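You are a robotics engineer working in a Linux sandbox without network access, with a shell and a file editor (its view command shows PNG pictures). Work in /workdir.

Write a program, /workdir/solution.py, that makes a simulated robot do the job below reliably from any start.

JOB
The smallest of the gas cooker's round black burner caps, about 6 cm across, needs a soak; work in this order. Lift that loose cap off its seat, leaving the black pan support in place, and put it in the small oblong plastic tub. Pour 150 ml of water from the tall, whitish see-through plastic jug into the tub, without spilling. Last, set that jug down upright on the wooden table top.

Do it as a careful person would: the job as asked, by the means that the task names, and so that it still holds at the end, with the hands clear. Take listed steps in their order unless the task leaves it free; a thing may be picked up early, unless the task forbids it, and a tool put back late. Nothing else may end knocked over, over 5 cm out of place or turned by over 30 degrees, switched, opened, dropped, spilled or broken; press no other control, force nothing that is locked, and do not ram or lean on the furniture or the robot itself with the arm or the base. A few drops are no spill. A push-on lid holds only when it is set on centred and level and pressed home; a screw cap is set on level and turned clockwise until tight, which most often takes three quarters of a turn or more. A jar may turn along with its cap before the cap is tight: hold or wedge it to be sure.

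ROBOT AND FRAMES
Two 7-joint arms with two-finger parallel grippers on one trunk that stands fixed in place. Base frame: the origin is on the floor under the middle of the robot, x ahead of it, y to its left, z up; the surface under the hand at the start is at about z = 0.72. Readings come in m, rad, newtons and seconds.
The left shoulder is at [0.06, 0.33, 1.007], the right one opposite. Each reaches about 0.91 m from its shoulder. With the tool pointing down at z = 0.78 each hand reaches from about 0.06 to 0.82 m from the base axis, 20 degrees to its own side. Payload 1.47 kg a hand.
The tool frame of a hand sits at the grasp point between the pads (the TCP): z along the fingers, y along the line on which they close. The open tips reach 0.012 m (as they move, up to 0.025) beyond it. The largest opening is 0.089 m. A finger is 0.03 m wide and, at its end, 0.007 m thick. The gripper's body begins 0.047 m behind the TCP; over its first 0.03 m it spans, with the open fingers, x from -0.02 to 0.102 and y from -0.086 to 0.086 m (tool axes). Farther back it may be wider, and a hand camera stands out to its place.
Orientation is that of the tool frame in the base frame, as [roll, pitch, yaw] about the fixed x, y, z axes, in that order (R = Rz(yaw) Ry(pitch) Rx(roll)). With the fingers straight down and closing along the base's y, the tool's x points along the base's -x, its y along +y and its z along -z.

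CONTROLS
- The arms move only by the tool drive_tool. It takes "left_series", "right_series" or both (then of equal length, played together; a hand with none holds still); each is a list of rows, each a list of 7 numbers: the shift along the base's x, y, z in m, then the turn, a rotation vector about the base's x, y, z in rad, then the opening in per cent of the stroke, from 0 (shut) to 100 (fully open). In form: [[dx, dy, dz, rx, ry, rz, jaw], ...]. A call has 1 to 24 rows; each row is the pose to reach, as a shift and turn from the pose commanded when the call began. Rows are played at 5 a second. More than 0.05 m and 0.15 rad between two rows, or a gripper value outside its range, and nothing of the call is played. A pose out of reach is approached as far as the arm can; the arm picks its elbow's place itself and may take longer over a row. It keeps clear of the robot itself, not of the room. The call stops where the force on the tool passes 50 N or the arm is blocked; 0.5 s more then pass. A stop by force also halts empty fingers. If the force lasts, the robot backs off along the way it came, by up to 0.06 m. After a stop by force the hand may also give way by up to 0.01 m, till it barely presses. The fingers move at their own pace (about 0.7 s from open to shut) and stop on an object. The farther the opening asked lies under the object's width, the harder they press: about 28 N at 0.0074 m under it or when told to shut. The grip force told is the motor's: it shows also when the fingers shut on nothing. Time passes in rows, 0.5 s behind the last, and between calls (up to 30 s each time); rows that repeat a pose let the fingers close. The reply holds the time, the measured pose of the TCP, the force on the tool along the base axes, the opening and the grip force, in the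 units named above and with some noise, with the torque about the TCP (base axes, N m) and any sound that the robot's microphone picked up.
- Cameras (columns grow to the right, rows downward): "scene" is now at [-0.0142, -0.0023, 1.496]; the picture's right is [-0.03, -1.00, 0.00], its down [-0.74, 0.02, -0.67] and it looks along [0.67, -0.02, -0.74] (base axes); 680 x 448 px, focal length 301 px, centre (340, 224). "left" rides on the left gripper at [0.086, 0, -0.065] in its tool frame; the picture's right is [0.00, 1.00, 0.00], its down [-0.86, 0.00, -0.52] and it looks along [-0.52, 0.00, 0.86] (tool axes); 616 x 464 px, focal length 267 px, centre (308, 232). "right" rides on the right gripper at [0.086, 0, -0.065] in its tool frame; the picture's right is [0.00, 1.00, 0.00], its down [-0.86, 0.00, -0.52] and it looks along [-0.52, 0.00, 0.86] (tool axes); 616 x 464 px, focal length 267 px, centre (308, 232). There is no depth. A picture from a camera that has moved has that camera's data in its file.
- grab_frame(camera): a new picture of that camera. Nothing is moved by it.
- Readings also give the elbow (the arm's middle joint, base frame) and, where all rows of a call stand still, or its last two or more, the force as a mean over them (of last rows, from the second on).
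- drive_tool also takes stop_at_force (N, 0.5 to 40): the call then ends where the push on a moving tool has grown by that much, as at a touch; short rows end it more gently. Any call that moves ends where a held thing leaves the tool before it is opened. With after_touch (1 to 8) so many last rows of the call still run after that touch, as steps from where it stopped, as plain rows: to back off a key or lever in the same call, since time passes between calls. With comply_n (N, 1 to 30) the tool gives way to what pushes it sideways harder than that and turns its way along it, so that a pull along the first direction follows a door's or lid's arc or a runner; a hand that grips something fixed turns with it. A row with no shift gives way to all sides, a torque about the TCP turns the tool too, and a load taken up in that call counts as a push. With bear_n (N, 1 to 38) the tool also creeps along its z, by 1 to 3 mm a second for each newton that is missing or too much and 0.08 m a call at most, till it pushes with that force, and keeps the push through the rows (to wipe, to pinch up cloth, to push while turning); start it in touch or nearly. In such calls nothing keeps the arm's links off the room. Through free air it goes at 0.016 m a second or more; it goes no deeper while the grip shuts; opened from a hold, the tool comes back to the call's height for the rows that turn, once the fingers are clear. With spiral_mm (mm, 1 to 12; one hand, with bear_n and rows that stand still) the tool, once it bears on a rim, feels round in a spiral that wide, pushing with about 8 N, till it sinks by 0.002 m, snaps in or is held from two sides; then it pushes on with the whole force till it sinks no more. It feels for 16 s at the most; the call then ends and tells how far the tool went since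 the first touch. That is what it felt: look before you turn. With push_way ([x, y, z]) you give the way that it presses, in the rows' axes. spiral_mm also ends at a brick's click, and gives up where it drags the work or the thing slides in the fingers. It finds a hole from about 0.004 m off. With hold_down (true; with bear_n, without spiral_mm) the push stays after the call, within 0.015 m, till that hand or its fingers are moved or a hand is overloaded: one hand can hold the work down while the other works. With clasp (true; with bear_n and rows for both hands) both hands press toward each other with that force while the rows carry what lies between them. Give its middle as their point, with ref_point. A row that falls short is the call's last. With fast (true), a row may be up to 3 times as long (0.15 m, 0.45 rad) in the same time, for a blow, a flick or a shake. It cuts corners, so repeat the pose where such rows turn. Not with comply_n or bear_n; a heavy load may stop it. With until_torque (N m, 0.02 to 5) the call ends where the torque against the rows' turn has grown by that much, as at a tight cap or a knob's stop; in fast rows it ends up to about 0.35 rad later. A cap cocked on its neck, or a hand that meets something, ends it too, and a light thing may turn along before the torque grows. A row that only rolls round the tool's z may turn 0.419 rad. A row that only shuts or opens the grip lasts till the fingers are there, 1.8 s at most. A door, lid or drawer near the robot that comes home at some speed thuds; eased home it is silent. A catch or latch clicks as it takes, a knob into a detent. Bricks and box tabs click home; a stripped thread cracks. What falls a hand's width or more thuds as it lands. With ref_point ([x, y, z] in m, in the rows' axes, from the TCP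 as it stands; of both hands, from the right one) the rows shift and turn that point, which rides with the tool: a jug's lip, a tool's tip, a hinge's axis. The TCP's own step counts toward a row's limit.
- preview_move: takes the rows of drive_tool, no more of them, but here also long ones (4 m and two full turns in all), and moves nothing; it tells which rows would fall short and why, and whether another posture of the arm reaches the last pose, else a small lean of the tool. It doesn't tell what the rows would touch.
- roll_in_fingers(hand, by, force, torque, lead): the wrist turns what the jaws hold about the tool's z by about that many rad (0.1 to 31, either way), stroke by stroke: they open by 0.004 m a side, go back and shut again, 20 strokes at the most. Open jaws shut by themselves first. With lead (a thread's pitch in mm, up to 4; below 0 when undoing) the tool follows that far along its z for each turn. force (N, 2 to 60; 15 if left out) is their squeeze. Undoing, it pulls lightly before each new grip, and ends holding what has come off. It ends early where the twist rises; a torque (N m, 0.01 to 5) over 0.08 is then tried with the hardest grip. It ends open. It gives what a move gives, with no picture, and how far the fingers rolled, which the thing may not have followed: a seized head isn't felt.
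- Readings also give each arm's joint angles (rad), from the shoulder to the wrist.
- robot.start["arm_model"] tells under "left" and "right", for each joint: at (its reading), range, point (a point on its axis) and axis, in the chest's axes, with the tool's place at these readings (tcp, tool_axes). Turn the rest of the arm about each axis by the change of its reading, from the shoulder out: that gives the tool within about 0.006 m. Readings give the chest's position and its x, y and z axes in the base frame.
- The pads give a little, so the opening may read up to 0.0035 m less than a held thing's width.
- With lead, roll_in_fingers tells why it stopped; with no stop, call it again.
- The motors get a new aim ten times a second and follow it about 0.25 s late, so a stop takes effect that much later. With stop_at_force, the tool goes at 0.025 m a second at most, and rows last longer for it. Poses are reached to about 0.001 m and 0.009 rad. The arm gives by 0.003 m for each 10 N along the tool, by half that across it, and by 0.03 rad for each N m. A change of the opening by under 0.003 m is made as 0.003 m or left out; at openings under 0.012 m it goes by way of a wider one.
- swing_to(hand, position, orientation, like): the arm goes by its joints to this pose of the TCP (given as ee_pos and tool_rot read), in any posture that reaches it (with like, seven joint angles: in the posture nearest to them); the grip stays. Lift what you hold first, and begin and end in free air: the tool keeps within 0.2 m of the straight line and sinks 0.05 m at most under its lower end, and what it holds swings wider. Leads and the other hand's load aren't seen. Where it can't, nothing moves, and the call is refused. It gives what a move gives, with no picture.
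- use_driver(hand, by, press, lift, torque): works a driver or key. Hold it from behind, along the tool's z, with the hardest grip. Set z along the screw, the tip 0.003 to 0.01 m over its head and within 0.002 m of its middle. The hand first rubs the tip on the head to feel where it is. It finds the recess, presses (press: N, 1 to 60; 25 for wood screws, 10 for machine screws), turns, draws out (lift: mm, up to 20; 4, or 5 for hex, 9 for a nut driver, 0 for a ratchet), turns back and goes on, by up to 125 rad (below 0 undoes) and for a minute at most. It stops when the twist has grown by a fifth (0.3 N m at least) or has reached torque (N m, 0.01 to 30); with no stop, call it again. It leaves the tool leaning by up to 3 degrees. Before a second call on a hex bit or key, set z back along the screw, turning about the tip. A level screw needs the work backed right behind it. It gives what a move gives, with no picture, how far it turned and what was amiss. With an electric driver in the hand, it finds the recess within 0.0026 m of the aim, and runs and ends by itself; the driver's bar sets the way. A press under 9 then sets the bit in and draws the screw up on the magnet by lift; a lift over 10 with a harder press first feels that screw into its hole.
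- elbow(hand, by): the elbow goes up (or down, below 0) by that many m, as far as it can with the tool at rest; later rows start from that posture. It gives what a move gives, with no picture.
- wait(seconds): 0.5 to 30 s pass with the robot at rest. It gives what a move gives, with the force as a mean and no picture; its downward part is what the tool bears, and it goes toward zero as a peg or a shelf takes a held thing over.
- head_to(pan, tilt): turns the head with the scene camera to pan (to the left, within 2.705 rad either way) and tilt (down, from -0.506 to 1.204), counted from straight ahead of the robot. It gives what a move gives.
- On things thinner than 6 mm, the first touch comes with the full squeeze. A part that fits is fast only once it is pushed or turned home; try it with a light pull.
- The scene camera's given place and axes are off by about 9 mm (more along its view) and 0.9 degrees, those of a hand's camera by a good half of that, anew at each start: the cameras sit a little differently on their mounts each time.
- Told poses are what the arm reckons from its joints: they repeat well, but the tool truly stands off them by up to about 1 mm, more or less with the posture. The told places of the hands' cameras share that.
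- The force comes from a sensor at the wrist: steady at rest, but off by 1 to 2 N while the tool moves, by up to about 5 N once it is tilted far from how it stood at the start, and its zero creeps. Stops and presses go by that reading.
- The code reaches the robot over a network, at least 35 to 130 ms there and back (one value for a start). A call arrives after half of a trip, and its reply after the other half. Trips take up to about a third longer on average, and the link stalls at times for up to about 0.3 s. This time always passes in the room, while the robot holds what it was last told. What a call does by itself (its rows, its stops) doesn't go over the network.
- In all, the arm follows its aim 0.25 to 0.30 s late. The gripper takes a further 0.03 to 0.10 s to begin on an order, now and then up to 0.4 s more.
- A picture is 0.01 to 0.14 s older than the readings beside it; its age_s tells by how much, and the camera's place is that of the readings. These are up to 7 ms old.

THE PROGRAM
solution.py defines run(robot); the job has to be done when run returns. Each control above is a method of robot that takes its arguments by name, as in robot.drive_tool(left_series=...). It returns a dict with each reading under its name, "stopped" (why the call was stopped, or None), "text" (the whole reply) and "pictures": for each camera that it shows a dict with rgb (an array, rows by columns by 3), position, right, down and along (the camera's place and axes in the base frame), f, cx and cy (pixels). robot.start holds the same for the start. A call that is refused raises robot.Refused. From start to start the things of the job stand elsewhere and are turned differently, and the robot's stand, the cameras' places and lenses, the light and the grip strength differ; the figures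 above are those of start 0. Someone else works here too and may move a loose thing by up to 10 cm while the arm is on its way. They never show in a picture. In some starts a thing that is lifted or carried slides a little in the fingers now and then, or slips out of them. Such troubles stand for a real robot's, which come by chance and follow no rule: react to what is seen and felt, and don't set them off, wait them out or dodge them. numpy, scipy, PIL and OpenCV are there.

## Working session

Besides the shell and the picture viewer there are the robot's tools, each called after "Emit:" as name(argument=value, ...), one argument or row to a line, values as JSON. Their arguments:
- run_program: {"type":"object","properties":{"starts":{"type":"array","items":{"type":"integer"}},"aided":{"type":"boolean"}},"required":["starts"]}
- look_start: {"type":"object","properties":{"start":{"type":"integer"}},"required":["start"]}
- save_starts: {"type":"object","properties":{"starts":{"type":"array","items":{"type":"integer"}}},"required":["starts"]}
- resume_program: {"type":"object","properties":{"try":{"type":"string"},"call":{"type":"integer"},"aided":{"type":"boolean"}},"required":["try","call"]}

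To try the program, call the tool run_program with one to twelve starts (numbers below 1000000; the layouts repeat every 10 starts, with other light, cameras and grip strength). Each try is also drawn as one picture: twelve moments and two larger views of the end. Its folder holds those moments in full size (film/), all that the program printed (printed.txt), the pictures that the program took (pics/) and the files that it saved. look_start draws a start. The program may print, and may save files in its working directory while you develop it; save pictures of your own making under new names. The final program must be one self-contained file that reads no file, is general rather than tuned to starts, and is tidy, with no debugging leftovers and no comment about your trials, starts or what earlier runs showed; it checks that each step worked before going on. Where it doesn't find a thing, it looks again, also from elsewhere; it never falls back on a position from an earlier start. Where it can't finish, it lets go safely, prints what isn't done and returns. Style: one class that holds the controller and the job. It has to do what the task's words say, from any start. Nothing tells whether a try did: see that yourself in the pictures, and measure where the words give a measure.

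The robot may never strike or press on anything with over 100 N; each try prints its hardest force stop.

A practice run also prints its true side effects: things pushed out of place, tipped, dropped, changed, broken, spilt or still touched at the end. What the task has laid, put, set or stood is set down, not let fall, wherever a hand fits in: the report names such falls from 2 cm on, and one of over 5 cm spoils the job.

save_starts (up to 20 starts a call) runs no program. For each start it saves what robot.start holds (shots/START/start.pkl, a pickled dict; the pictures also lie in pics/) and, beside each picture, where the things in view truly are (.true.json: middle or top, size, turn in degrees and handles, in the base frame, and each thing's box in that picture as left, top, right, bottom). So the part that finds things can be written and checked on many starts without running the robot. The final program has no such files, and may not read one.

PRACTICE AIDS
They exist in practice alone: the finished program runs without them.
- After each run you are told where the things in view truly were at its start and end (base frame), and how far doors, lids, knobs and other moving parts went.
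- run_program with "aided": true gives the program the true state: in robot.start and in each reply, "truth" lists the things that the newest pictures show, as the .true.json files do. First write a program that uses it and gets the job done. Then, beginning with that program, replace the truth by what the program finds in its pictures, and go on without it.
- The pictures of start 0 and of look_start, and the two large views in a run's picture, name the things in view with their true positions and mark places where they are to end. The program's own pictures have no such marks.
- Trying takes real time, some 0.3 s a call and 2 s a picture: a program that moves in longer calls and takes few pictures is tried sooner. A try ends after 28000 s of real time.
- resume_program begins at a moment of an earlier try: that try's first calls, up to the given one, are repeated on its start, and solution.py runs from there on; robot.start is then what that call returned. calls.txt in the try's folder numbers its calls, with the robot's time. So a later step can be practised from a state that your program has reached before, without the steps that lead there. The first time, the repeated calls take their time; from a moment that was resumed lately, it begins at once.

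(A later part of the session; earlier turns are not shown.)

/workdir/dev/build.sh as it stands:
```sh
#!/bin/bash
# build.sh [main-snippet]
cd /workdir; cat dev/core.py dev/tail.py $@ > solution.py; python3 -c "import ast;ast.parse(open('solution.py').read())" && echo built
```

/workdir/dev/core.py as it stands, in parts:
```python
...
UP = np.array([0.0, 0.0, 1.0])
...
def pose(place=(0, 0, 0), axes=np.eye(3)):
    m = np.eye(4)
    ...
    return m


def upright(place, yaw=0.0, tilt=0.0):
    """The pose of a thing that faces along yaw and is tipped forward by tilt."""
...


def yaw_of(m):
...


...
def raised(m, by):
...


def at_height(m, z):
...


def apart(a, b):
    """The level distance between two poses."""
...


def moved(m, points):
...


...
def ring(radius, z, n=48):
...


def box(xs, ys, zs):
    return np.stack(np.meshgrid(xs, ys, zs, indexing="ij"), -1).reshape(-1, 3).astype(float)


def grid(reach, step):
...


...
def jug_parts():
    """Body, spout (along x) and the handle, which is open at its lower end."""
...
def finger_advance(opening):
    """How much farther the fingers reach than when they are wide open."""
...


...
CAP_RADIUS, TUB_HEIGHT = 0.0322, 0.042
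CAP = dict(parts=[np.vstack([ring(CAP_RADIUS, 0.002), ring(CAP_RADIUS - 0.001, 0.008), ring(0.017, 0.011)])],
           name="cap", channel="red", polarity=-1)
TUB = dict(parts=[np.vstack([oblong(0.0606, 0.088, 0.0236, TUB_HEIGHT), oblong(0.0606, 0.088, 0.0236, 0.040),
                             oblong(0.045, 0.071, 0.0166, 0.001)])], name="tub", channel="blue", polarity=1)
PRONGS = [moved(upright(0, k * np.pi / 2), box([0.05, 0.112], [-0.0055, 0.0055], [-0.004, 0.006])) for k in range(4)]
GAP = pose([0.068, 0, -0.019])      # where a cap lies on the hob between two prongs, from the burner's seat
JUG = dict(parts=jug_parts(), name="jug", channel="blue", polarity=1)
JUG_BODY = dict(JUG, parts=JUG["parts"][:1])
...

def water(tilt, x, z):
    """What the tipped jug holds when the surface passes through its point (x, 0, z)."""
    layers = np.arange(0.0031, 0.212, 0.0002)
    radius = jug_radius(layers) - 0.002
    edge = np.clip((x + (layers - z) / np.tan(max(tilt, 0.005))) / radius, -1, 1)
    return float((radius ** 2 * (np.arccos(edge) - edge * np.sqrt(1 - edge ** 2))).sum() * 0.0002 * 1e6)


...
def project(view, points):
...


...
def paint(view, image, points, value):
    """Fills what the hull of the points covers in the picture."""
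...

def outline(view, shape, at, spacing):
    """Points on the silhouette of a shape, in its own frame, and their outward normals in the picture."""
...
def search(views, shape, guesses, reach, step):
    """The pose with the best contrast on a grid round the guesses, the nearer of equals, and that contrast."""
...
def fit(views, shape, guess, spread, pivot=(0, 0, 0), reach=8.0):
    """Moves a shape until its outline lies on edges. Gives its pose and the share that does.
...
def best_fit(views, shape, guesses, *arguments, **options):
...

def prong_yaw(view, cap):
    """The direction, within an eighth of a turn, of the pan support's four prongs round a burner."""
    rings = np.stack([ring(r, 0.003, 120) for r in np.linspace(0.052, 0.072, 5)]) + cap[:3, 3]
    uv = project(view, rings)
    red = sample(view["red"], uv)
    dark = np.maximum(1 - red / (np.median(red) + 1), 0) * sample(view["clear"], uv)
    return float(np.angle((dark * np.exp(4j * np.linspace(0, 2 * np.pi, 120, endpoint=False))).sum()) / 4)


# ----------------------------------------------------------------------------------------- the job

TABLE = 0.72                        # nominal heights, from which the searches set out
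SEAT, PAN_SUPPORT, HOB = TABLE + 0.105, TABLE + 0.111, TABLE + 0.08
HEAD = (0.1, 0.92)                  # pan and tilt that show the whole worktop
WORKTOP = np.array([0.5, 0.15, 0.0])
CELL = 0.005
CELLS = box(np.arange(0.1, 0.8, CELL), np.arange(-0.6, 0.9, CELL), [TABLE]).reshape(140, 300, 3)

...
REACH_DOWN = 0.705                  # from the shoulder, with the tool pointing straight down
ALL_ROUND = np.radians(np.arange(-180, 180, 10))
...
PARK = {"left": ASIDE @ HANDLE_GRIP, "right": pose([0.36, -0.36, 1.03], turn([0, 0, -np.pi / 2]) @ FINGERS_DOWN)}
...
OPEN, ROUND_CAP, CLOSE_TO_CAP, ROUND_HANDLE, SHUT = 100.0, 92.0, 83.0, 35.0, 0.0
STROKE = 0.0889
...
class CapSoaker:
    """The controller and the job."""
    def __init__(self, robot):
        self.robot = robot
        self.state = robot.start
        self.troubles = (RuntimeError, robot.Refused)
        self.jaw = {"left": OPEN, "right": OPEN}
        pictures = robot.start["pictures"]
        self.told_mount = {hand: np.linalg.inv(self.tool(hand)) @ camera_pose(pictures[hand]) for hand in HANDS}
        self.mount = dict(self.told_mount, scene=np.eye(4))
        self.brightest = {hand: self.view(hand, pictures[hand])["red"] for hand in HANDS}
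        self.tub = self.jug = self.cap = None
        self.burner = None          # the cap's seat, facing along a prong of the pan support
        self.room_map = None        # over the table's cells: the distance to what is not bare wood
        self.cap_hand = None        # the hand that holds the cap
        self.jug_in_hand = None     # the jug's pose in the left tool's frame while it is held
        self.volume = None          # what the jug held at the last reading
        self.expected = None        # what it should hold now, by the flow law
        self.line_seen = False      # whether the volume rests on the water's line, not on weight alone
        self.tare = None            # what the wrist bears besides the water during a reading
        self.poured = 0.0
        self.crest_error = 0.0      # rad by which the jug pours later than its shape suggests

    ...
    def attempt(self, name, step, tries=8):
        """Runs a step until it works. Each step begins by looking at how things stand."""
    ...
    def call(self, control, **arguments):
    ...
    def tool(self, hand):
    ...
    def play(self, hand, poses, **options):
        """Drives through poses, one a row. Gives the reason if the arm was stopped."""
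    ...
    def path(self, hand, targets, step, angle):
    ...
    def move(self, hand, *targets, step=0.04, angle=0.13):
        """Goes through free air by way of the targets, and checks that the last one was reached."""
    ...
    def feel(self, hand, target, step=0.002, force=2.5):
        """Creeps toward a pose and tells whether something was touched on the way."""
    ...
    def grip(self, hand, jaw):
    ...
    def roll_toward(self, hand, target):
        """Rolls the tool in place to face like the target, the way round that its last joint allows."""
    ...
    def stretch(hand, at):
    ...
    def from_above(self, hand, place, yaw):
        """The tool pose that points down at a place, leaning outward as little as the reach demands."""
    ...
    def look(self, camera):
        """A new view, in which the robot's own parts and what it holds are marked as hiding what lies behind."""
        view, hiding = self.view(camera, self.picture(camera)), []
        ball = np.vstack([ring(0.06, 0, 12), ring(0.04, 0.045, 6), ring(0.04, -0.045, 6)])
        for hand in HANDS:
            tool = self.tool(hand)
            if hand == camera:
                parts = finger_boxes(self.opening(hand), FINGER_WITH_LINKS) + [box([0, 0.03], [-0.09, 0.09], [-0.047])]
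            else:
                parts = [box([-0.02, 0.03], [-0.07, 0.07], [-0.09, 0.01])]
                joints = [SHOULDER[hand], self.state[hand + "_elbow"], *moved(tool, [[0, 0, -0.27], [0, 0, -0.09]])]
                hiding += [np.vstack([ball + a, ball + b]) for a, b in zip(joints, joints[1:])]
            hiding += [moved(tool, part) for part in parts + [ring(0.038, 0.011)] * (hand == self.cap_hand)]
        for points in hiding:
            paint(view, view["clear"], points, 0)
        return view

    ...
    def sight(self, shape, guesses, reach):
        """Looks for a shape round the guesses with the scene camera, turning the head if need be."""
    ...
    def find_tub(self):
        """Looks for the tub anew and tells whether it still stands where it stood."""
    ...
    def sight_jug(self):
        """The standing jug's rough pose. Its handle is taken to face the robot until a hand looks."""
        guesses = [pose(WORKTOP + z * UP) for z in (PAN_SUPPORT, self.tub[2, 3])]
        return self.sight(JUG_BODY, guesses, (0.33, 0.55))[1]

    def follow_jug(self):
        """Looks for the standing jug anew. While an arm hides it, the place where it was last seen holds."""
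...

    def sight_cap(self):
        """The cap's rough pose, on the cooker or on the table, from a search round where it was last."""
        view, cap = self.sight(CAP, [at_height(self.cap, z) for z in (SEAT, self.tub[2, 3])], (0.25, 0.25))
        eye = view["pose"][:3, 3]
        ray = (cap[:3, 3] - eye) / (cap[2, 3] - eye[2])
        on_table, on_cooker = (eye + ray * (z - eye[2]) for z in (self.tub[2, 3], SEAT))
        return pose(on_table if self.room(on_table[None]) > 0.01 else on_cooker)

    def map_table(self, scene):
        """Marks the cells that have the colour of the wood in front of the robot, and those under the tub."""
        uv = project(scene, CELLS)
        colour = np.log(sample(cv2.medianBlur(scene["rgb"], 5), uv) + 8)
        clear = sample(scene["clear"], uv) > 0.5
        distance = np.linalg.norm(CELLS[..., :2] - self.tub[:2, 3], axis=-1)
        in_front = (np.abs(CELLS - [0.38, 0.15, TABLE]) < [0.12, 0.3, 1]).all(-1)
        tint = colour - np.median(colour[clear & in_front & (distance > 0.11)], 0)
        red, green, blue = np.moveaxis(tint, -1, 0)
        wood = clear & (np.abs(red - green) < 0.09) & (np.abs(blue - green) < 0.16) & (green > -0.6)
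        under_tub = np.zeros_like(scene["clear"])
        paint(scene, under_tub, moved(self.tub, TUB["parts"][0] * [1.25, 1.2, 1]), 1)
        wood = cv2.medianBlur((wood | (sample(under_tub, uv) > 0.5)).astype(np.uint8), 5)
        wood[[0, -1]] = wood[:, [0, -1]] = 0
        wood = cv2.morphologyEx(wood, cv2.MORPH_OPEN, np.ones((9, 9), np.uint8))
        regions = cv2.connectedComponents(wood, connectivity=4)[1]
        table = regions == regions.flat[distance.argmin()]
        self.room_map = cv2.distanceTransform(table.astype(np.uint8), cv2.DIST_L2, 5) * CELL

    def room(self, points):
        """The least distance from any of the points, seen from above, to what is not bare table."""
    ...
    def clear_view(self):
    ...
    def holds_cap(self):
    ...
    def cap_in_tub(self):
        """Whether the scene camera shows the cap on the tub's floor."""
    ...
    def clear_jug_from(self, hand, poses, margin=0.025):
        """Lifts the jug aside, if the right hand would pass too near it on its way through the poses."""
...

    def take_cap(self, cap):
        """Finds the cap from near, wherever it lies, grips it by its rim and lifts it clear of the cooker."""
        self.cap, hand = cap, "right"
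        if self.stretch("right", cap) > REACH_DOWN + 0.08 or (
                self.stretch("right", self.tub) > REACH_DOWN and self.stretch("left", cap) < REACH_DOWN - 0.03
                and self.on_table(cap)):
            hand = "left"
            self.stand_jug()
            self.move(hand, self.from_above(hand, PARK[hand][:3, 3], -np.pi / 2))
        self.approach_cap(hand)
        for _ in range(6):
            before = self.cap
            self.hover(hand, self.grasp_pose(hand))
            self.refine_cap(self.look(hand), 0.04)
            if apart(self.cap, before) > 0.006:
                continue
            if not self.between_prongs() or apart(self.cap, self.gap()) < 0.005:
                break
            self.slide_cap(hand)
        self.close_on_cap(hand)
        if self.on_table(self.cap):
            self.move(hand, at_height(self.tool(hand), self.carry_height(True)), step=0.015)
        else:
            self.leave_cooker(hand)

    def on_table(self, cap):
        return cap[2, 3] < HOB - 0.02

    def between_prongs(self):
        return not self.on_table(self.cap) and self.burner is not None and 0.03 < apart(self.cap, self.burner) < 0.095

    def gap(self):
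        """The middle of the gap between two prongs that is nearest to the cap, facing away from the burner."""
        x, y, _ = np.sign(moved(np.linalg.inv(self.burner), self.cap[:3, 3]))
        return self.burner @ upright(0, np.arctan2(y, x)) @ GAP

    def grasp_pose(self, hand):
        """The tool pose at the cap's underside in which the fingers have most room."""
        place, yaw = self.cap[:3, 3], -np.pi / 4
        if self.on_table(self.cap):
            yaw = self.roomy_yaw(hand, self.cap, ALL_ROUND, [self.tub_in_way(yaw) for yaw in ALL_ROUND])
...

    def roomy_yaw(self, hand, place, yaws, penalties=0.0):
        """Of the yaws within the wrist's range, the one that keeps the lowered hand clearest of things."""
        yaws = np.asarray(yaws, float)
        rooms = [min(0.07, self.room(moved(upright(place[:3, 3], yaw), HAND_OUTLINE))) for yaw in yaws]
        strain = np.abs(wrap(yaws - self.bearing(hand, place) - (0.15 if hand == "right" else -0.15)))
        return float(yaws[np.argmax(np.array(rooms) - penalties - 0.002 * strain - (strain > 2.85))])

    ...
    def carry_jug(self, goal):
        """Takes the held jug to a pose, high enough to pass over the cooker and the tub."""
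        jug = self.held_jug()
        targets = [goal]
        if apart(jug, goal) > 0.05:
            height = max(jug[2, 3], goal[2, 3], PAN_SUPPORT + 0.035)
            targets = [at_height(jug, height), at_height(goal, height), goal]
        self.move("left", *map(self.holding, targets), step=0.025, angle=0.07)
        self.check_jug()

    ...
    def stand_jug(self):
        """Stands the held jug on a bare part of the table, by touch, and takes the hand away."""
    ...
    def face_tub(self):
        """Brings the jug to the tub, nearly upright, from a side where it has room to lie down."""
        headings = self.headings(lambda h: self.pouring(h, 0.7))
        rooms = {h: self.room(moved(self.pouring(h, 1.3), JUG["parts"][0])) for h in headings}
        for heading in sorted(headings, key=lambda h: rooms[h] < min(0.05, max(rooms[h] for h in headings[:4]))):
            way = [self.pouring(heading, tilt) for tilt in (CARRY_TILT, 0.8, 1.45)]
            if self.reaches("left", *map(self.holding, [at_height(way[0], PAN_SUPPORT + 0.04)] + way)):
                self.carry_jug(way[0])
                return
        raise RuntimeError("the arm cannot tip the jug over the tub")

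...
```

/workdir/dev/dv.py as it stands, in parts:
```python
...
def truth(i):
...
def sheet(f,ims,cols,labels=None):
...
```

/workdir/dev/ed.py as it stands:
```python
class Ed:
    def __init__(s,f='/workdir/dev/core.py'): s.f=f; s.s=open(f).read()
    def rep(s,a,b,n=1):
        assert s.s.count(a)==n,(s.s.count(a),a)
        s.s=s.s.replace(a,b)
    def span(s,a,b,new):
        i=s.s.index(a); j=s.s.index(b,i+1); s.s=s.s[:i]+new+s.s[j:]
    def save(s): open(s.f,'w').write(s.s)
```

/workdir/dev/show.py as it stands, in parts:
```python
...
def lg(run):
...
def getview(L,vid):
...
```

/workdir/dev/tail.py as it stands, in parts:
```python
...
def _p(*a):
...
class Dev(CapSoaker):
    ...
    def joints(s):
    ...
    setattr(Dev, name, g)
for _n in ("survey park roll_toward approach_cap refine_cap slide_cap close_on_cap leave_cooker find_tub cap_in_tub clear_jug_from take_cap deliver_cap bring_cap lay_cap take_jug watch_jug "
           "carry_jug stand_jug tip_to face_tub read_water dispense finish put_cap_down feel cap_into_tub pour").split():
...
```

View /workdir/dev/m.png

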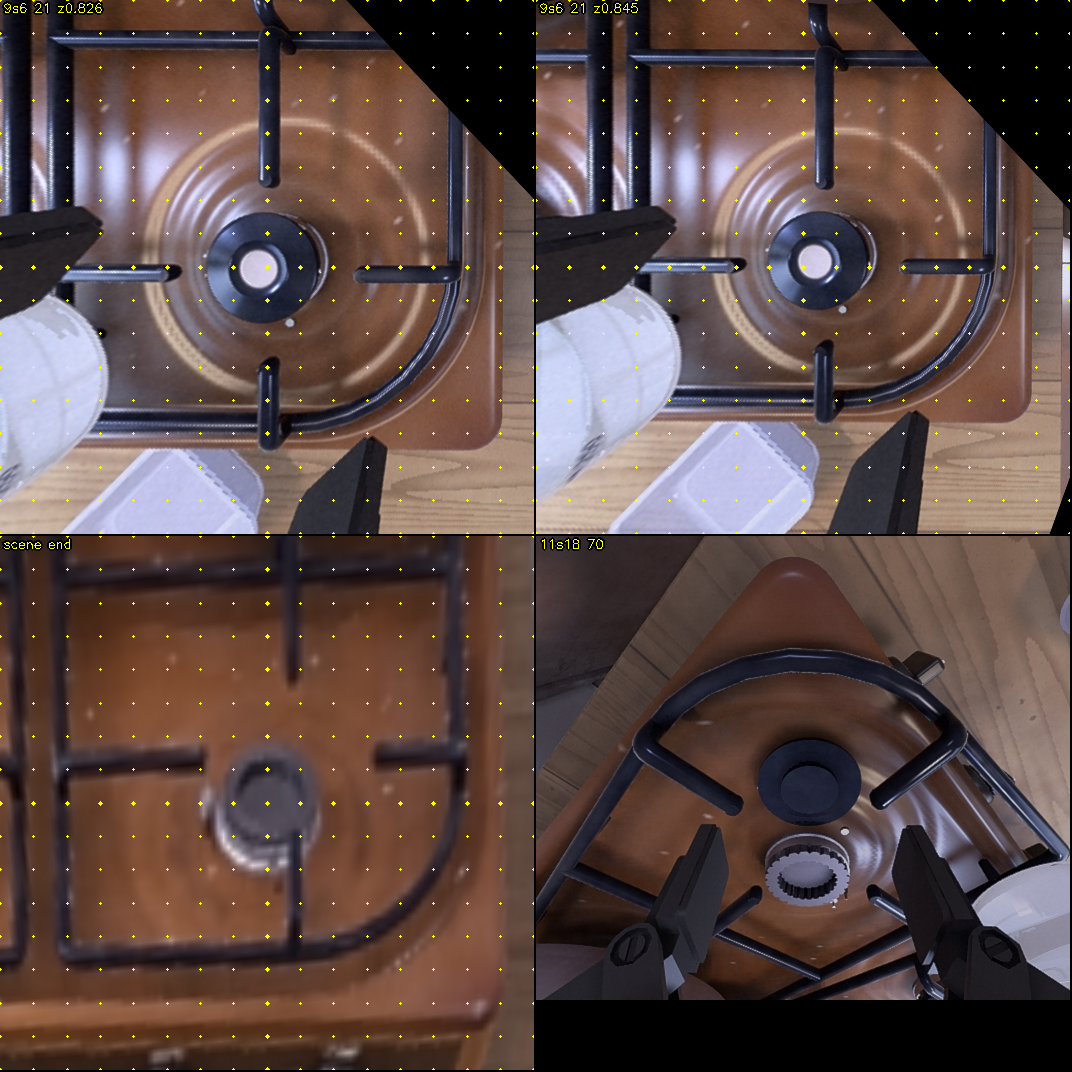

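```bash
cd /workdir && cat > dev/t_sup.py <<'E'
import sys; sys.path.insert(0,'/workdir/dev')
from show import *
from scipy.optimize import least_squares
ball=np.vstack([ring(0.005,0,12),ring(0.0035,0.0035,8),ring(0.0035,-0.0035,8),[[0,0,.005],[0,0,-.005]]])
FR=[(-0.096,0.125),(-0.096,-0.014),(-0.087,-0.05),(-0.068,-0.08),(-0.035,-0.104),(0,-0.113),(0.137,-0.113),(0.137,0.125)]
PR=[((-0.049,-0.012),(-0.098,-0.012)),((0.053,-0.012),(0.137,-0.012)),((0,0.045),(0,0.125)),((0,-0.064),(0,-0.113))]
B=[((*a,.02),(*b,.02)) for a,b in PR]+[((*a,.001),(*b,.001)) for a,b in zip(FR,FR[1:]+FR[:1])]
S=dict(parts=[np.vstack([ball+a,ball+b]) for a,b in B],channel='red',polarity=-1)
ims=[];labs=[]
for run in ('11s10','11s11','11s15','11s16','11s18','10s2'):
    L=lg(run)
    ev=[e for e in L['events'] if e[0]=='fit' and e[1]=='cap' and e[2][0].endswith('right')]
    ids=[]
    for e in ev:
        if e[2][0] not in ids: ids.append(e[2][0])
    for vid in ids[:2]:
        cap=max([e for e in ev if e[2][0]==vid],key=lambda e:e[3][1])[3][0]
        v=getview(L,vid); t=time.time() if 0 else 0
        near,sc=search([v],S,[upright(cap[:3,3],y) for y in np.radians(np.arange(-30,31,3))],[0.004,0.004,0],0.004)
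        m,sh=fit([v],S,near,np.array([.003,.003,.002,1e-4,1e-4,.05]),reach=6)
        print(run,vid,cap[:3,3].round(4),(m[:3,3]-cap[:3,3]).round(4),round(np.degrees(yaw_of(m)),1),round(sc,2),round(sh,2))
        if len(ims)<4:
            im=np.ascontiguousarray(v['raw'][...,::-1]).copy(); p,n=outline(v,S,m,4)
            for q in project(v,moved(m,p)): cv2.circle(im,tuple(int(x*8) for x in np.clip(q,-999,999)),6,(0,255,0),-1,cv2.LINE_AA,3)
            ims.append(im); labs.append(run+vid)
sheet('dev/m.png',ims,2,labs)
E
time python3 dev/t_sup.py
```

```text
11s10 21_right [ 0.7021 -0.1129  0.8272] [-0.0016  0.0004 -0.0015] -0.2 0.45 0.61
11s10 23_right [ 0.7026 -0.1136  0.8277] [ 0.0019  0.0026 -0.0017] -1.3 0.19 0.46
11s11 21_right [ 0.701  -0.0619  0.8261] [-0.0012  0.0001 -0.0015] -0.6 0.4 0.61
11s11 23_right [ 0.7011 -0.0625  0.8267] [ 0.0027  0.0026 -0.0006] -2.0 0.22 0.38
11s15 21_right [ 0.7    -0.0619  0.8256] [ 0.002  -0.002   0.0018] 0.1 0.34 0.43
11s15 23_right [ 0.7016 -0.0631  0.8263] [ 0.004  -0.0064 -0.0001] 3.6 0.19 0.28
11s16 21_right [ 0.7513 -0.062   0.8259] [-0.001   0.0002 -0.0016] -0.0 0.53 0.58
11s16 23_right [ 0.7518 -0.0627  0.8272] [-0.0012  0.0007 -0.0031] 0.0 0.19 0.57
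11s18 21_right [ 0.7006 -0.0622  0.8268] [-0.0019  0.     -0.0015] -0.3 0.41 0.64
11s18 23_right [ 0.702  -0.0632  0.828 ] [ 0.0015 -0.0016 -0.0007] -0.5 0.15 0.46
10s2 21_right [ 0.7014 -0.0119  0.8258] [-0.0013 -0.     -0.001 ] -0.1 0.51 0.58
10s2 23_right [ 0.7016 -0.0123  0.8258] [-0.0007  0.0003 -0.0023] 0.0 0.31 0.54
real	0m3.006s
user	0m2.577s
sys	0m0.208s
```

View /workdir/dev/m.png

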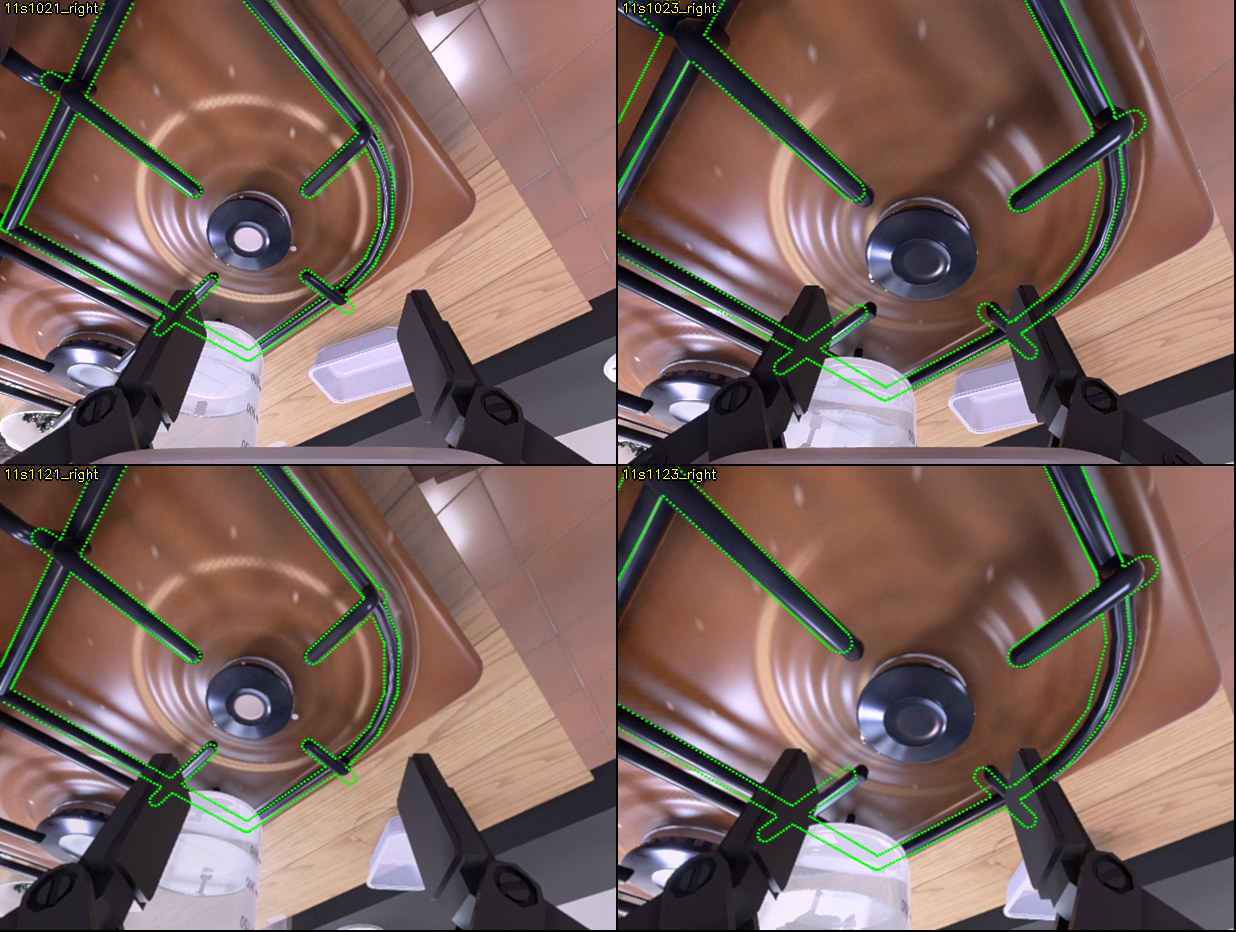

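```bash
cd /workdir && cat > dev/t_sup2.py <<'E'
import sys; sys.path.insert(0,'/workdir/dev')
from show import *
ball=np.vstack([ring(0.005,0,12),ring(0.0035,0.0035,8),ring(0.0035,-0.0035,8),[[0,0,.005],[0,0,-.005]]])
FR=[(-0.096,0.125),(-0.096,-0.014),(-0.087,-0.05),(-0.068,-0.08),(-0.035,-0.104),(0,-0.113),(0.137,-0.113),(0.137,0.125)]
PR=[((-0.049,-0.012),(-0.092,-0.012)),((0.053,-0.012),(0.13,-0.012)),((0,0.045),(0,0.12)),((0,-0.064),(0,-0.108))]
B=[((*a,.02),(*b,.02)) for a,b in PR]+[((*a,.001),(*b,.001)) for a,b in zip(FR,FR[1:]+FR[:1])]
BUR={0:(0.701,-0.112),7:(0.701,-0.112),9:(0.701,-0.112),2:(0.701,-0.012),6:(0.751,-0.062)}
views=[]
for run in ('11s10','11s11','11s15','11s16','11s18','10s2','10s3','10s4','10s7','9s5','9s6','9s9'):
    try: L=lg(run)
    except Exception as e: print(run,e); continue
    b=BUR.get(int(run.split('s')[1])%10,(0.701,-0.062))
    ev=[e for e in L['events'] if e[0]=='fit' and e[1]=='cap' and e[2][0].endswith('right')]
    ids=[]
    for e in ev:
        if e[2][0] not in ids: ids.append(e[2][0])
    for vid in ids[:2]:
        v=getview(L,vid); v['pose']=pose([-b[0],-b[1],-0.825])@v['pose']; views.append(v)
print(len(views))
for a,b in B:
    a,b=np.array(a),np.array(b); c=(a+b)/2
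    S=dict(parts=[np.vstack([ball+a-c,ball+b-c])],channel='red',polarity=-1)
    m,sh=fit(views,S,pose(c),np.array([.002,.002,.002,1e-4,1e-4,.03]),reach=10)
    print(a,b,'->',moved(m,a-c).round(4),moved(m,b-c).round(4),round(sh,2))
E
time python3 dev/t_sup2.py
```

```text
20
[-0.049 -0.012  0.02 ] [-0.092 -0.012  0.02 ] -> [-0.051  -0.012   0.0174] [-0.094  -0.0116  0.0174] 0.51
[ 0.053 -0.012  0.02 ] [ 0.13  -0.012  0.02 ] -> [ 0.0506 -0.0125  0.02  ] [ 0.1276 -0.0127  0.02  ] 0.7
[0.    0.045 0.02 ] [0.   0.12 0.02] -> [0.0003 0.042  0.0189] [-0.0005  0.117   0.0189] 0.62
[ 0.    -0.064  0.02 ] [ 0.    -0.108  0.02 ] -> [-0.0003 -0.063   0.0184] [-0.0001 -0.107   0.0184] 0.66
[-0.096  0.125  0.001] [-0.096 -0.014  0.001] -> [-0.0945  0.1213 -0.    ] [-0.0947 -0.0177 -0.    ] 0.52
[-0.096 -0.014  0.001] [-0.087 -0.05   0.001] -> [-0.0958 -0.0138  0.0003] [-0.0882 -0.0502  0.0003] 0.59
[-0.087 -0.05   0.001] [-0.068 -0.08   0.001] -> [-0.0884 -0.0512  0.0003] [-0.0695 -0.0813  0.0003] 0.47
[-0.068 -0.08   0.001] [-0.035 -0.104  0.001] -> [-0.0692 -0.0823  0.0005] [-0.0358 -0.1057  0.0005] 0.39
[-0.035 -0.104  0.001] [ 0.    -0.113  0.001] -> [-0.0366 -0.1044  0.0004] [-0.0021 -0.115   0.0004] 0.45
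[ 0.    -0.113  0.001] [ 0.137 -0.113  0.001] -> [-0.0031 -0.1125  0.0003] [ 0.1339 -0.1136  0.0003] 0.44
[ 0.137 -0.113  0.001] [0.137 0.125 0.001] -> [ 0.1365 -0.1112 -0.0003] [ 0.1372  0.1268 -0.0003] 0.4
[0.137 0.125 0.001] [-0.096  0.125  0.001] -> [ 0.1371  0.1278 -0.0007] [-0.0958  0.1204 -0.0007] 0.33
real	0m2.164s
user	0m1.928s
sys	0m0.386s
```

```bash
cd /workdir && cat > dev/e4.py <<'E'
import sys; sys.path.insert(0,'/workdir/dev')
from ed import Ed
e=Ed()
e.rep('''def box(xs, ys, zs):''','''def rod(a, b, radius):
    ball = np.vstack([ring(radius, 0, 12), ring(0.7 * radius, 0.7 * radius, 6), ring(0.7 * radius, -0.7 * radius, 6)])
    return np.vstack([ball + a, ball + b])


def box(xs, ys, zs):''')
e.span('PRONGS = [moved(','JUG = dict(parts=jug_parts()','')
e.rep('''

def water(tilt, x, z):''','''
# The pan support, measured from the small burner's seat: four prongs, and a frame with a rounded corner.
PRONGS = [((-0.051, -0.012), (-0.095, -0.012)), ((0.051, -0.012), (0.137, -0.012)),
          ((0, 0.04), (0, 0.123)), ((0, -0.063), (0, -0.113))]
FRAME = [(-0.095, 0.123), (-0.095, -0.014), (-0.088, -0.051), (-0.069, -0.082), (-0.036, -0.105), (0, -0.113),
         (0.137, -0.113), (0.137, 0.123)]
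BARS = np.array([[(*a, 0.019), (*b, 0.019)] for a, b in PRONGS]
                + [[(*a, 0), (*b, 0)] for a, b in zip(FRAME, FRAME[1:] + FRAME[:1])])
SUPPORT = dict(parts=[rod(a, b, 0.005) for a, b in BARS], name="pan support", channel="red", polarity=-1)


def roomy_gap(x, y):
    """Where to slide a cap that lies among the bars. From the tight corner the way leads under a prong."""
    if x > 0:
        return 0.068, 0.058 if y > -0.012 else -0.062
    if y > 0.03:
        return -0.054, 0.058
    return -0.069, y if x > -0.06 and y < -0.02 else 0.05


def water(tilt, x, z):''')
e.span('def prong_yaw(','# ----------------------------------------------------------------------------------------- the job','')
e.rep('SEAT, PAN_SUPPORT, HOB = TABLE + 0.105, TABLE + 0.111, TABLE + 0.08','HOB, SEAT, FRAME_TOP, PRONG_TOP = TABLE + np.array([0.086, 0.105, 0.111, 0.13])')
e.rep('''        ball = np.vstack([ring(0.06, 0, 12), ring(0.04, 0.045, 6), ring(0.04, -0.045, 6)])
''','')
e.rep('''[np.vstack([ball + a, ball + b]) for a, b in zip(joints, joints[1:])]''','''[rod(a, b, 0.06) for a, b in zip(joints, joints[1:])]''')
e.rep('for z in (PAN_SUPPORT, self.tub[2, 3])]','for z in (FRAME_TOP, self.tub[2, 3])]')
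e.rep('height = max(jug[2, 3], goal[2, 3], PAN_SUPPORT + 0.035)','height = max(jug[2, 3], goal[2, 3], PRONG_TOP + 0.02)')
e.rep('at_height(way[0], PAN_SUPPORT + 0.04)','at_height(way[0], PRONG_TOP + 0.02)')
e.rep("# the cap's seat, facing along a prong of the pan support","# the cap's seat, turned like the pan support")
e.span('    def sight_cap(self):','    def map_table(','''    def sight_cap(self):
        """The cap's rough pose, on the cooker or on the table, from a search round where it was last.

        Among the pan support's bars it hardly shows from afar, so there it is left to a hand's camera.
        """
        try:
            view, cap = self.sight(CAP, [at_height(self.cap, z) for z in (SEAT, self.tub[2, 3])], (0.25, 0.25))
        except RuntimeError:
            if self.burner is None or apart(self.cap, self.burner) > 0.15:
                raise
            return self.burner @ pose([-0.03, 0, 0])
        eye = view["pose"][:3, 3]
        ray = (cap[:3, 3] - eye) / (cap[2, 3] - eye[2])
        on_table, on_cooker = (eye + ray * (z - eye[2]) for z in (self.tub[2, 3], SEAT))
        return pose(on_table if self.room(on_table[None]) > 0.01 else on_cooker)

''')
e.span('    def take_cap(self, cap):','    def roomy_yaw(','''    def take_cap(self, cap):
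        """Finds the cap from near, wherever it lies, grips it by its rim and lifts it clear of the cooker."""
        self.cap, hand = cap, "right"
        if self.on_table() and (self.stretch("right", cap) > REACH_DOWN + 0.08 or (
                self.stretch("right", self.tub) > REACH_DOWN and self.stretch("left", cap) < REACH_DOWN - 0.03)):
            hand = "left"
            self.stand_jug()
            self.move(hand, self.from_above(hand, PARK[hand][:3, 3], -np.pi / 2))
        self.approach_cap(hand)
        for _ in range(12):
            before = self.cap
            self.hover(hand)
            self.refine_cap(self.look(hand), 0.04)
            if apart(self.cap, before) < 0.006:
                if self.on_table() or self.seated() or self.yaw_among_bars() is not None:
                    self.close_on_cap(hand)
                    return
                self.slide_cap(hand)
        raise RuntimeError("the fingers find no room round the cap")

    def on_table(self):
        return self.cap[2, 3] < HOB - 0.025

    def seated(self):
        return not self.on_table() and (self.burner is None or apart(self.cap, self.burner) < 0.012)

    def bars_from(self, at):
        """The level offsets, in the axes of a pose, of points along the bars and round the bare burner."""
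        points = np.linspace(BARS[:, 0], BARS[:, 1], 40).reshape(-1, 3)
        if not self.seated():
            points = np.vstack([points, ring(0.022, 0)])
        return np.abs(moved(np.linalg.inv(at) @ self.burner, points)[:, :2])

    def finger_room(self, at, opening):
        """The least gap between the bars and fingers that are lowered at a pose."""
        beyond = np.abs(self.bars_from(at) - [0, opening / 2 + 0.008]) - [0.016, 0.008]
        return np.linalg.norm(np.maximum(beyond, 0), axis=1).min() - 0.005

    def yaw_among_bars(self):
        """The yaw with which the cap can be gripped and lifted without touching the pan support, or None."""
        yaws, opening = np.radians(np.arange(-120, 60, 3)), STROKE * CLOSE_TO_CAP / 100
        rooms = np.array([self.finger_room(upright(self.cap[:3, 3], yaw), opening) for yaw in yaws])
        best = np.argmax(np.minimum(rooms, 0.008) - 0.004 * np.abs(yaws + np.pi / 4))
        free = np.linalg.norm(self.bars_from(self.cap), axis=1).min() > CAP_RADIUS + 0.004
        return yaws[best] if self.seated() or (free and rooms[best] > 0.002) else None

    def tub_in_way(self, yaw):
        """How far the tub reaches into the room that the fingers need beside the cap."""
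        fingers = moved(upright(self.cap[:3, 3], yaw), box([-0.016, 0, 0.016], [-0.056, -0.04, 0.04, 0.056], [0]))
        beyond = np.abs(moved(np.linalg.inv(self.tub), fingers)[:, :2]) - TUB["parts"][0].max(0)[:2]
        return max(0.01 - beyond.max(1).min(), 0)

    def grasp_pose(self, hand):
        """The tool pose at the cap's underside in which the fingers have most room."""
        if self.on_table():
            yaw = self.roomy_yaw(hand, self.cap, ALL_ROUND, [5 * self.tub_in_way(yaw) for yaw in ALL_ROUND])
        elif self.burner is None:
            yaw = -np.pi / 4
        else:
            yaw = self.yaw_among_bars() or yaw_of(self.burner)
        return self.from_above(hand, self.cap[:3, 3], yaw)

    def approach_cap(self, hand):
        """Brings the hand over the cap from the robot's side, and looks at it and at the pan support."""
        over = raised(self.grasp_pose(hand), 0.07)
        first_look = pose([-0.015, -0.04 if hand == "right" else 0.02, 0.04]) @ over
        gate = pose([min(over[0, 3], GATE), first_look[1, 3], SEAT + 0.13], over[:3, :3])
        self.follow_jug()
        self.clear_jug_from(hand, [gate, first_look, over])
        self.roll_toward(hand, over)
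        self.move(hand, gate, first_look)
        view = self.look(hand)
        self.refine_cap(view, 0.11)
        if self.burner is None and not self.on_table():
            turned = [upright(self.cap[:3, 3], yaw) for yaw in np.radians(np.arange(-45, 46, 3))]
            self.burner = search([view], SUPPORT, turned, [0, 0, 0], 0.004)[0]

    def refine_cap(self, view, reach):
        """Fits the cap in a hand camera's view. Off its seat it may lie lower, and aslant."""
        heights, slant = [self.tub[2, 3]] if self.on_table() else [HOB, HOB + 0.01, SEAT, SEAT + 0.008], 0.01
        if self.burner is not None:
            for bar in SUPPORT["parts"]:
                paint(view, view["clear"], moved(self.burner, bar), 0)
            slant = 0.01 if self.on_table() else 0.15
        near = [search([view], CAP, [at_height(self.cap, z)], [reach, reach, 0], 0.005)[0] for z in heights]
        cap, share = best_fit([view], CAP, near + [self.cap], np.array([0.01] * 3 + [slant, slant, 1e-4]), reach=10)
        if share < 0.5:
            raise RuntimeError("the hand camera does not show the cap")
        self.cap = pose(cap[:3, 3])

    def hover(self, hand):
        """Holds the open fingers over the cap, with the jug out of the way there and on the way out."""
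        grasp = self.grasp_pose(hand)
        self.clear_jug_from(hand, [self.tool(hand), grasp] + self.way_out(hand, grasp), 0.012)
        self.roll_toward(hand, grasp)
        self.jaw[hand] = ROUND_CAP if self.on_table() or self.seated() else CLOSE_TO_CAP
        self.move(hand, at_height(grasp, 0.06 + (self.tub[2, 3] if self.on_table() else SEAT)))

    def slide_cap(self, hand):
        """Slides the cap toward a roomy gap with the shut fingertips on it, as far as the bars let them go."""
        place, yaw = self.cap[:3, 3], yaw_of(self.burner)
        goal = roomy_gap(*moved(np.linalg.inv(self.burner), place)[:2])
        shift = (moved(self.burner, [*goal, 0]) - place) * [1, 1, 0]

        def share(offset):
            way = [upright(place + offset + k * shift, yaw) for k in np.linspace(0, 1, 21)]
            return (np.cumprod([self.finger_room(m, 0) > 0.002 for m in way]).sum() - 1) / 20

        offsets = [d for d in grid([0.027, 0.027, 0], 0.003) if np.linalg.norm(d) < 0.028]
        offset = max(offsets, key=lambda d: share(d) * np.linalg.norm(shift) - 0.3 * np.linalg.norm(d))
        if share(offset) <= 0:
            raise RuntimeError("the fingertips do not get at the cap")
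        shift *= share(offset)
        top = self.from_above(hand, place + offset + 0.011 * UP, yaw) @ pose([0, 0, -0.012 - finger_advance(0)])
        above = at_height(top, self.tool(hand)[2, 3])
        self.clear_jug_from(hand, [above, pose(shift) @ above], 0.012)
        self.grip(hand, SHUT)
        self.move(hand, above, step=0.015)
        if self.feel(hand, raised(top, -0.02), step=0.003, force=2.0):
            self.play(hand, self.path(hand, [pose(shift) @ self.tool(hand)], 0.003, 0.1), bear_n=4.0)
            self.cap = pose(place + shift)
        self.move(hand, at_height(self.tool(hand), above[2, 3]), step=0.015)

    def close_on_cap(self, hand):
        """Lowers the fingers past the cap's rim, as far as what it lies on lets them, shuts them and lifts."""
        grasp = self.grasp_pose(hand)
        advance = finger_advance(2 * CAP_RADIUS) - finger_advance(self.opening(hand))
        grasp = grasp @ pose([0, 0, 0.006 + CAP_RADIUS * abs(grasp[2, 1]) - 0.012 - finger_advance(2 * CAP_RADIUS)])
        self.move(hand, raised(grasp, 0.02) if self.on_table() else at_height(grasp, PRONG_TOP + 0.025), step=0.015)
        if self.feel(hand, grasp if self.seated() else raised(grasp, -0.004), step=0.003):
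            if self.tool(hand)[2, 3] > grasp[2, 3] + 0.008:
                self.move(hand, raised(grasp, 0.08), step=0.015)
                raise RuntimeError("the fingers met something beside the cap")
            self.move(hand, raised(self.tool(hand), advance))
        self.grip(hand, SHUT)
        self.cap_hand = hand
        if not self.holds_cap():
            self.cap_hand = None
            self.grip(hand, CLOSE_TO_CAP)
            raise RuntimeError("the fingers did not close on the cap")
        lifted = at_height(self.tool(hand), self.carry_height(self.on_table()))
        self.move(hand, raised(self.tool(hand), 0.008), raised(self.tool(hand), 0.016), lifted, step=0.009)
        if not self.on_table():
            self.move(hand, *self.way_out(hand, lifted), step=0.03)

    def way_out(self, hand, start):
        """The way off the cooker: straight toward the robot, with the hand's flat side to the jug."""
        if self.on_table():
            return []
        height, y = self.carry_height(False), max(start[1, 3], self.burner[1, 3] + 0.004)
        return [self.from_above(hand, [x, y, height], -np.pi / 2) for x in (start[0, 3], GATE)]

    def carry_height(self, over_table):
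        """The height of the tool that carries the cap just clear of the tub, or of the pan support."""
        return 0.032 + (self.tub[2, 3] + TUB_HEIGHT if over_table else PRONG_TOP)

''')
e.rep('''WORKTOP = np.array([0.5, 0.15, 0.0])
''','''WORKTOP = np.array([0.5, 0.15, 0.0])
GATE = 0.40                         # the x at which a hand is clear of the cooker and of the jug on it
''')
e.save()
t=Ed('/workdir/dev/tail.py')
t.rep('close_on_cap leave_cooker find_tub','close_on_cap hover find_tub')
t.save()
E
python3 dev/e4.py && cat > dev/x_drop.py <<'E'

def _main(me):
    """Practice of the recovery: the jaws are opened on the way out, then the program picks the cap up again."""
    rng = np.random.default_rng(int(abs(me.state["left_ee_pos"][0] * 1e4 + me.state["right_ee_pos"][1] * 3e4)))
    me.attempt("survey", me.survey)
    def regain():
        if me.cap_hand and not me.holds_cap():
            me.cap, me.cap_hand = pose(me.tool(me.cap_hand)[:3, 3]), None
        if me.cap_hand is None:
            me.clear_view(); me.find_tub()
            if me.cap_in_tub(): return
            me.take_cap(me.sight_cap())
    for cycle in range(_CYCLES):
        ok = me.attempt("regain", regain, tries=3)
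        _p("END cycle", cycle, ok, me.cap_hand)
        if not ok or me.cap_hand != "right" or cycle == _CYCLES - 1: break
        h = "right"
        me.move(h, at_height(me.tool(h), me.carry_height(False)), step=0.01)
        me.cap = pose(me.burner[:3, 3])
        start = at_height(me.grasp_pose(h), me.carry_height(False))
        way = me.way_out(h, start)
        try:
            me.roll_toward(h, way[1])
            me.move(h, way[1], way[0], start, step=0.03)
        except RuntimeError:
            continue
        poses = me.path(h, way, 0.03, 0.13)
        rows = me.rows(h, me.tool(h), poses)
        k = int(rng.integers(5, 12))
        for r in rows[k:]: r[6] = 100.0
        me.call("drive_tool", right_series=rows[:k + 4]); me.jaw[h] = OPEN
        me.look("scene"); me.look(h)
        t = me.robot.truth["small burner cap"]
        _p("END dropped at x %.3f" % (poses[k][0, 3] - me.burner[0, 3]), (np.array(t["centre"]) - me.burner[:3, 3]).round(3), "tilt", t.get("tilt"))
_CYCLES = 4
E
dev/build.sh dev/x_drop.py && python3 - <<'E'
import sys; sys.path.insert(0,'/workdir/dev')
from core import *
s=CapSoaker.__new__(CapSoaker); s.burner=pose([0.7,0,SEAT]); s.cap=pose([0.7,0,SEAT])
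print(np.degrees(s.yaw_among_bars()), s.finger_room(upright(s.cap[:3,3],s.yaw_among_bars()),.082))
for x in np.arange(0.12,-0.11,-0.008):
    r=''
    for y in np.arange(0.12,-0.11,-0.004):
        s.cap=pose([0.7+x,y,HOB]); r+='#' if s.yaw_among_bars() is not None else '.'
    print('%6.3f'%x,r)
E
```

```text
built
-42.0 0.008870818823040801
 0.120 ..........................................................
 0.112 ..........................................................
 0.104 ..........................................................
 0.096 ...............####.......................................
 0.088 ...............###........................................
 0.080 .............#######......................................
 0.072 .........###############...................#######........
 0.064 .........###############...................#######........
 0.056 ..............######..........................#...........
 0.048 ...............####.......................................
 0.040 ...............####.......................................
 0.032 ..........................................................
 0.024 ..........................................................
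 0.016 ..........................................................
 0.008 ............................#####.........................
-0.000 ...........................######.........................
-0.008 ............................#####.........................
-0.016 ..........................................................
-0.024 ..........................................................
-0.032 ..........................................................
-0.040 ...............####.......................................
-0.048 ...............###........................................
-0.056 ...............####.......................................
-0.064 ..........................................................
-0.072 ..........................................................
-0.080 ..........................................................
-0.088 ..........................................................
-0.096 .........................................................#
-0.104 ......................................................####
```

```bash
cd /workdir && python3 - <<'E'
import sys; sys.path.insert(0,'/workdir/dev')
from ed import Ed
e=Ed()
e.rep('return 0.068, 0.058 if y > -0.012 else -0.062','return 0.068, 0.055 if y > -0.012 else -0.064')
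e.rep('return -0.054, 0.058','return -0.05, 0.055')
e.save()
E
dev/build.sh dev/x_drop.py
```

```text
built
```

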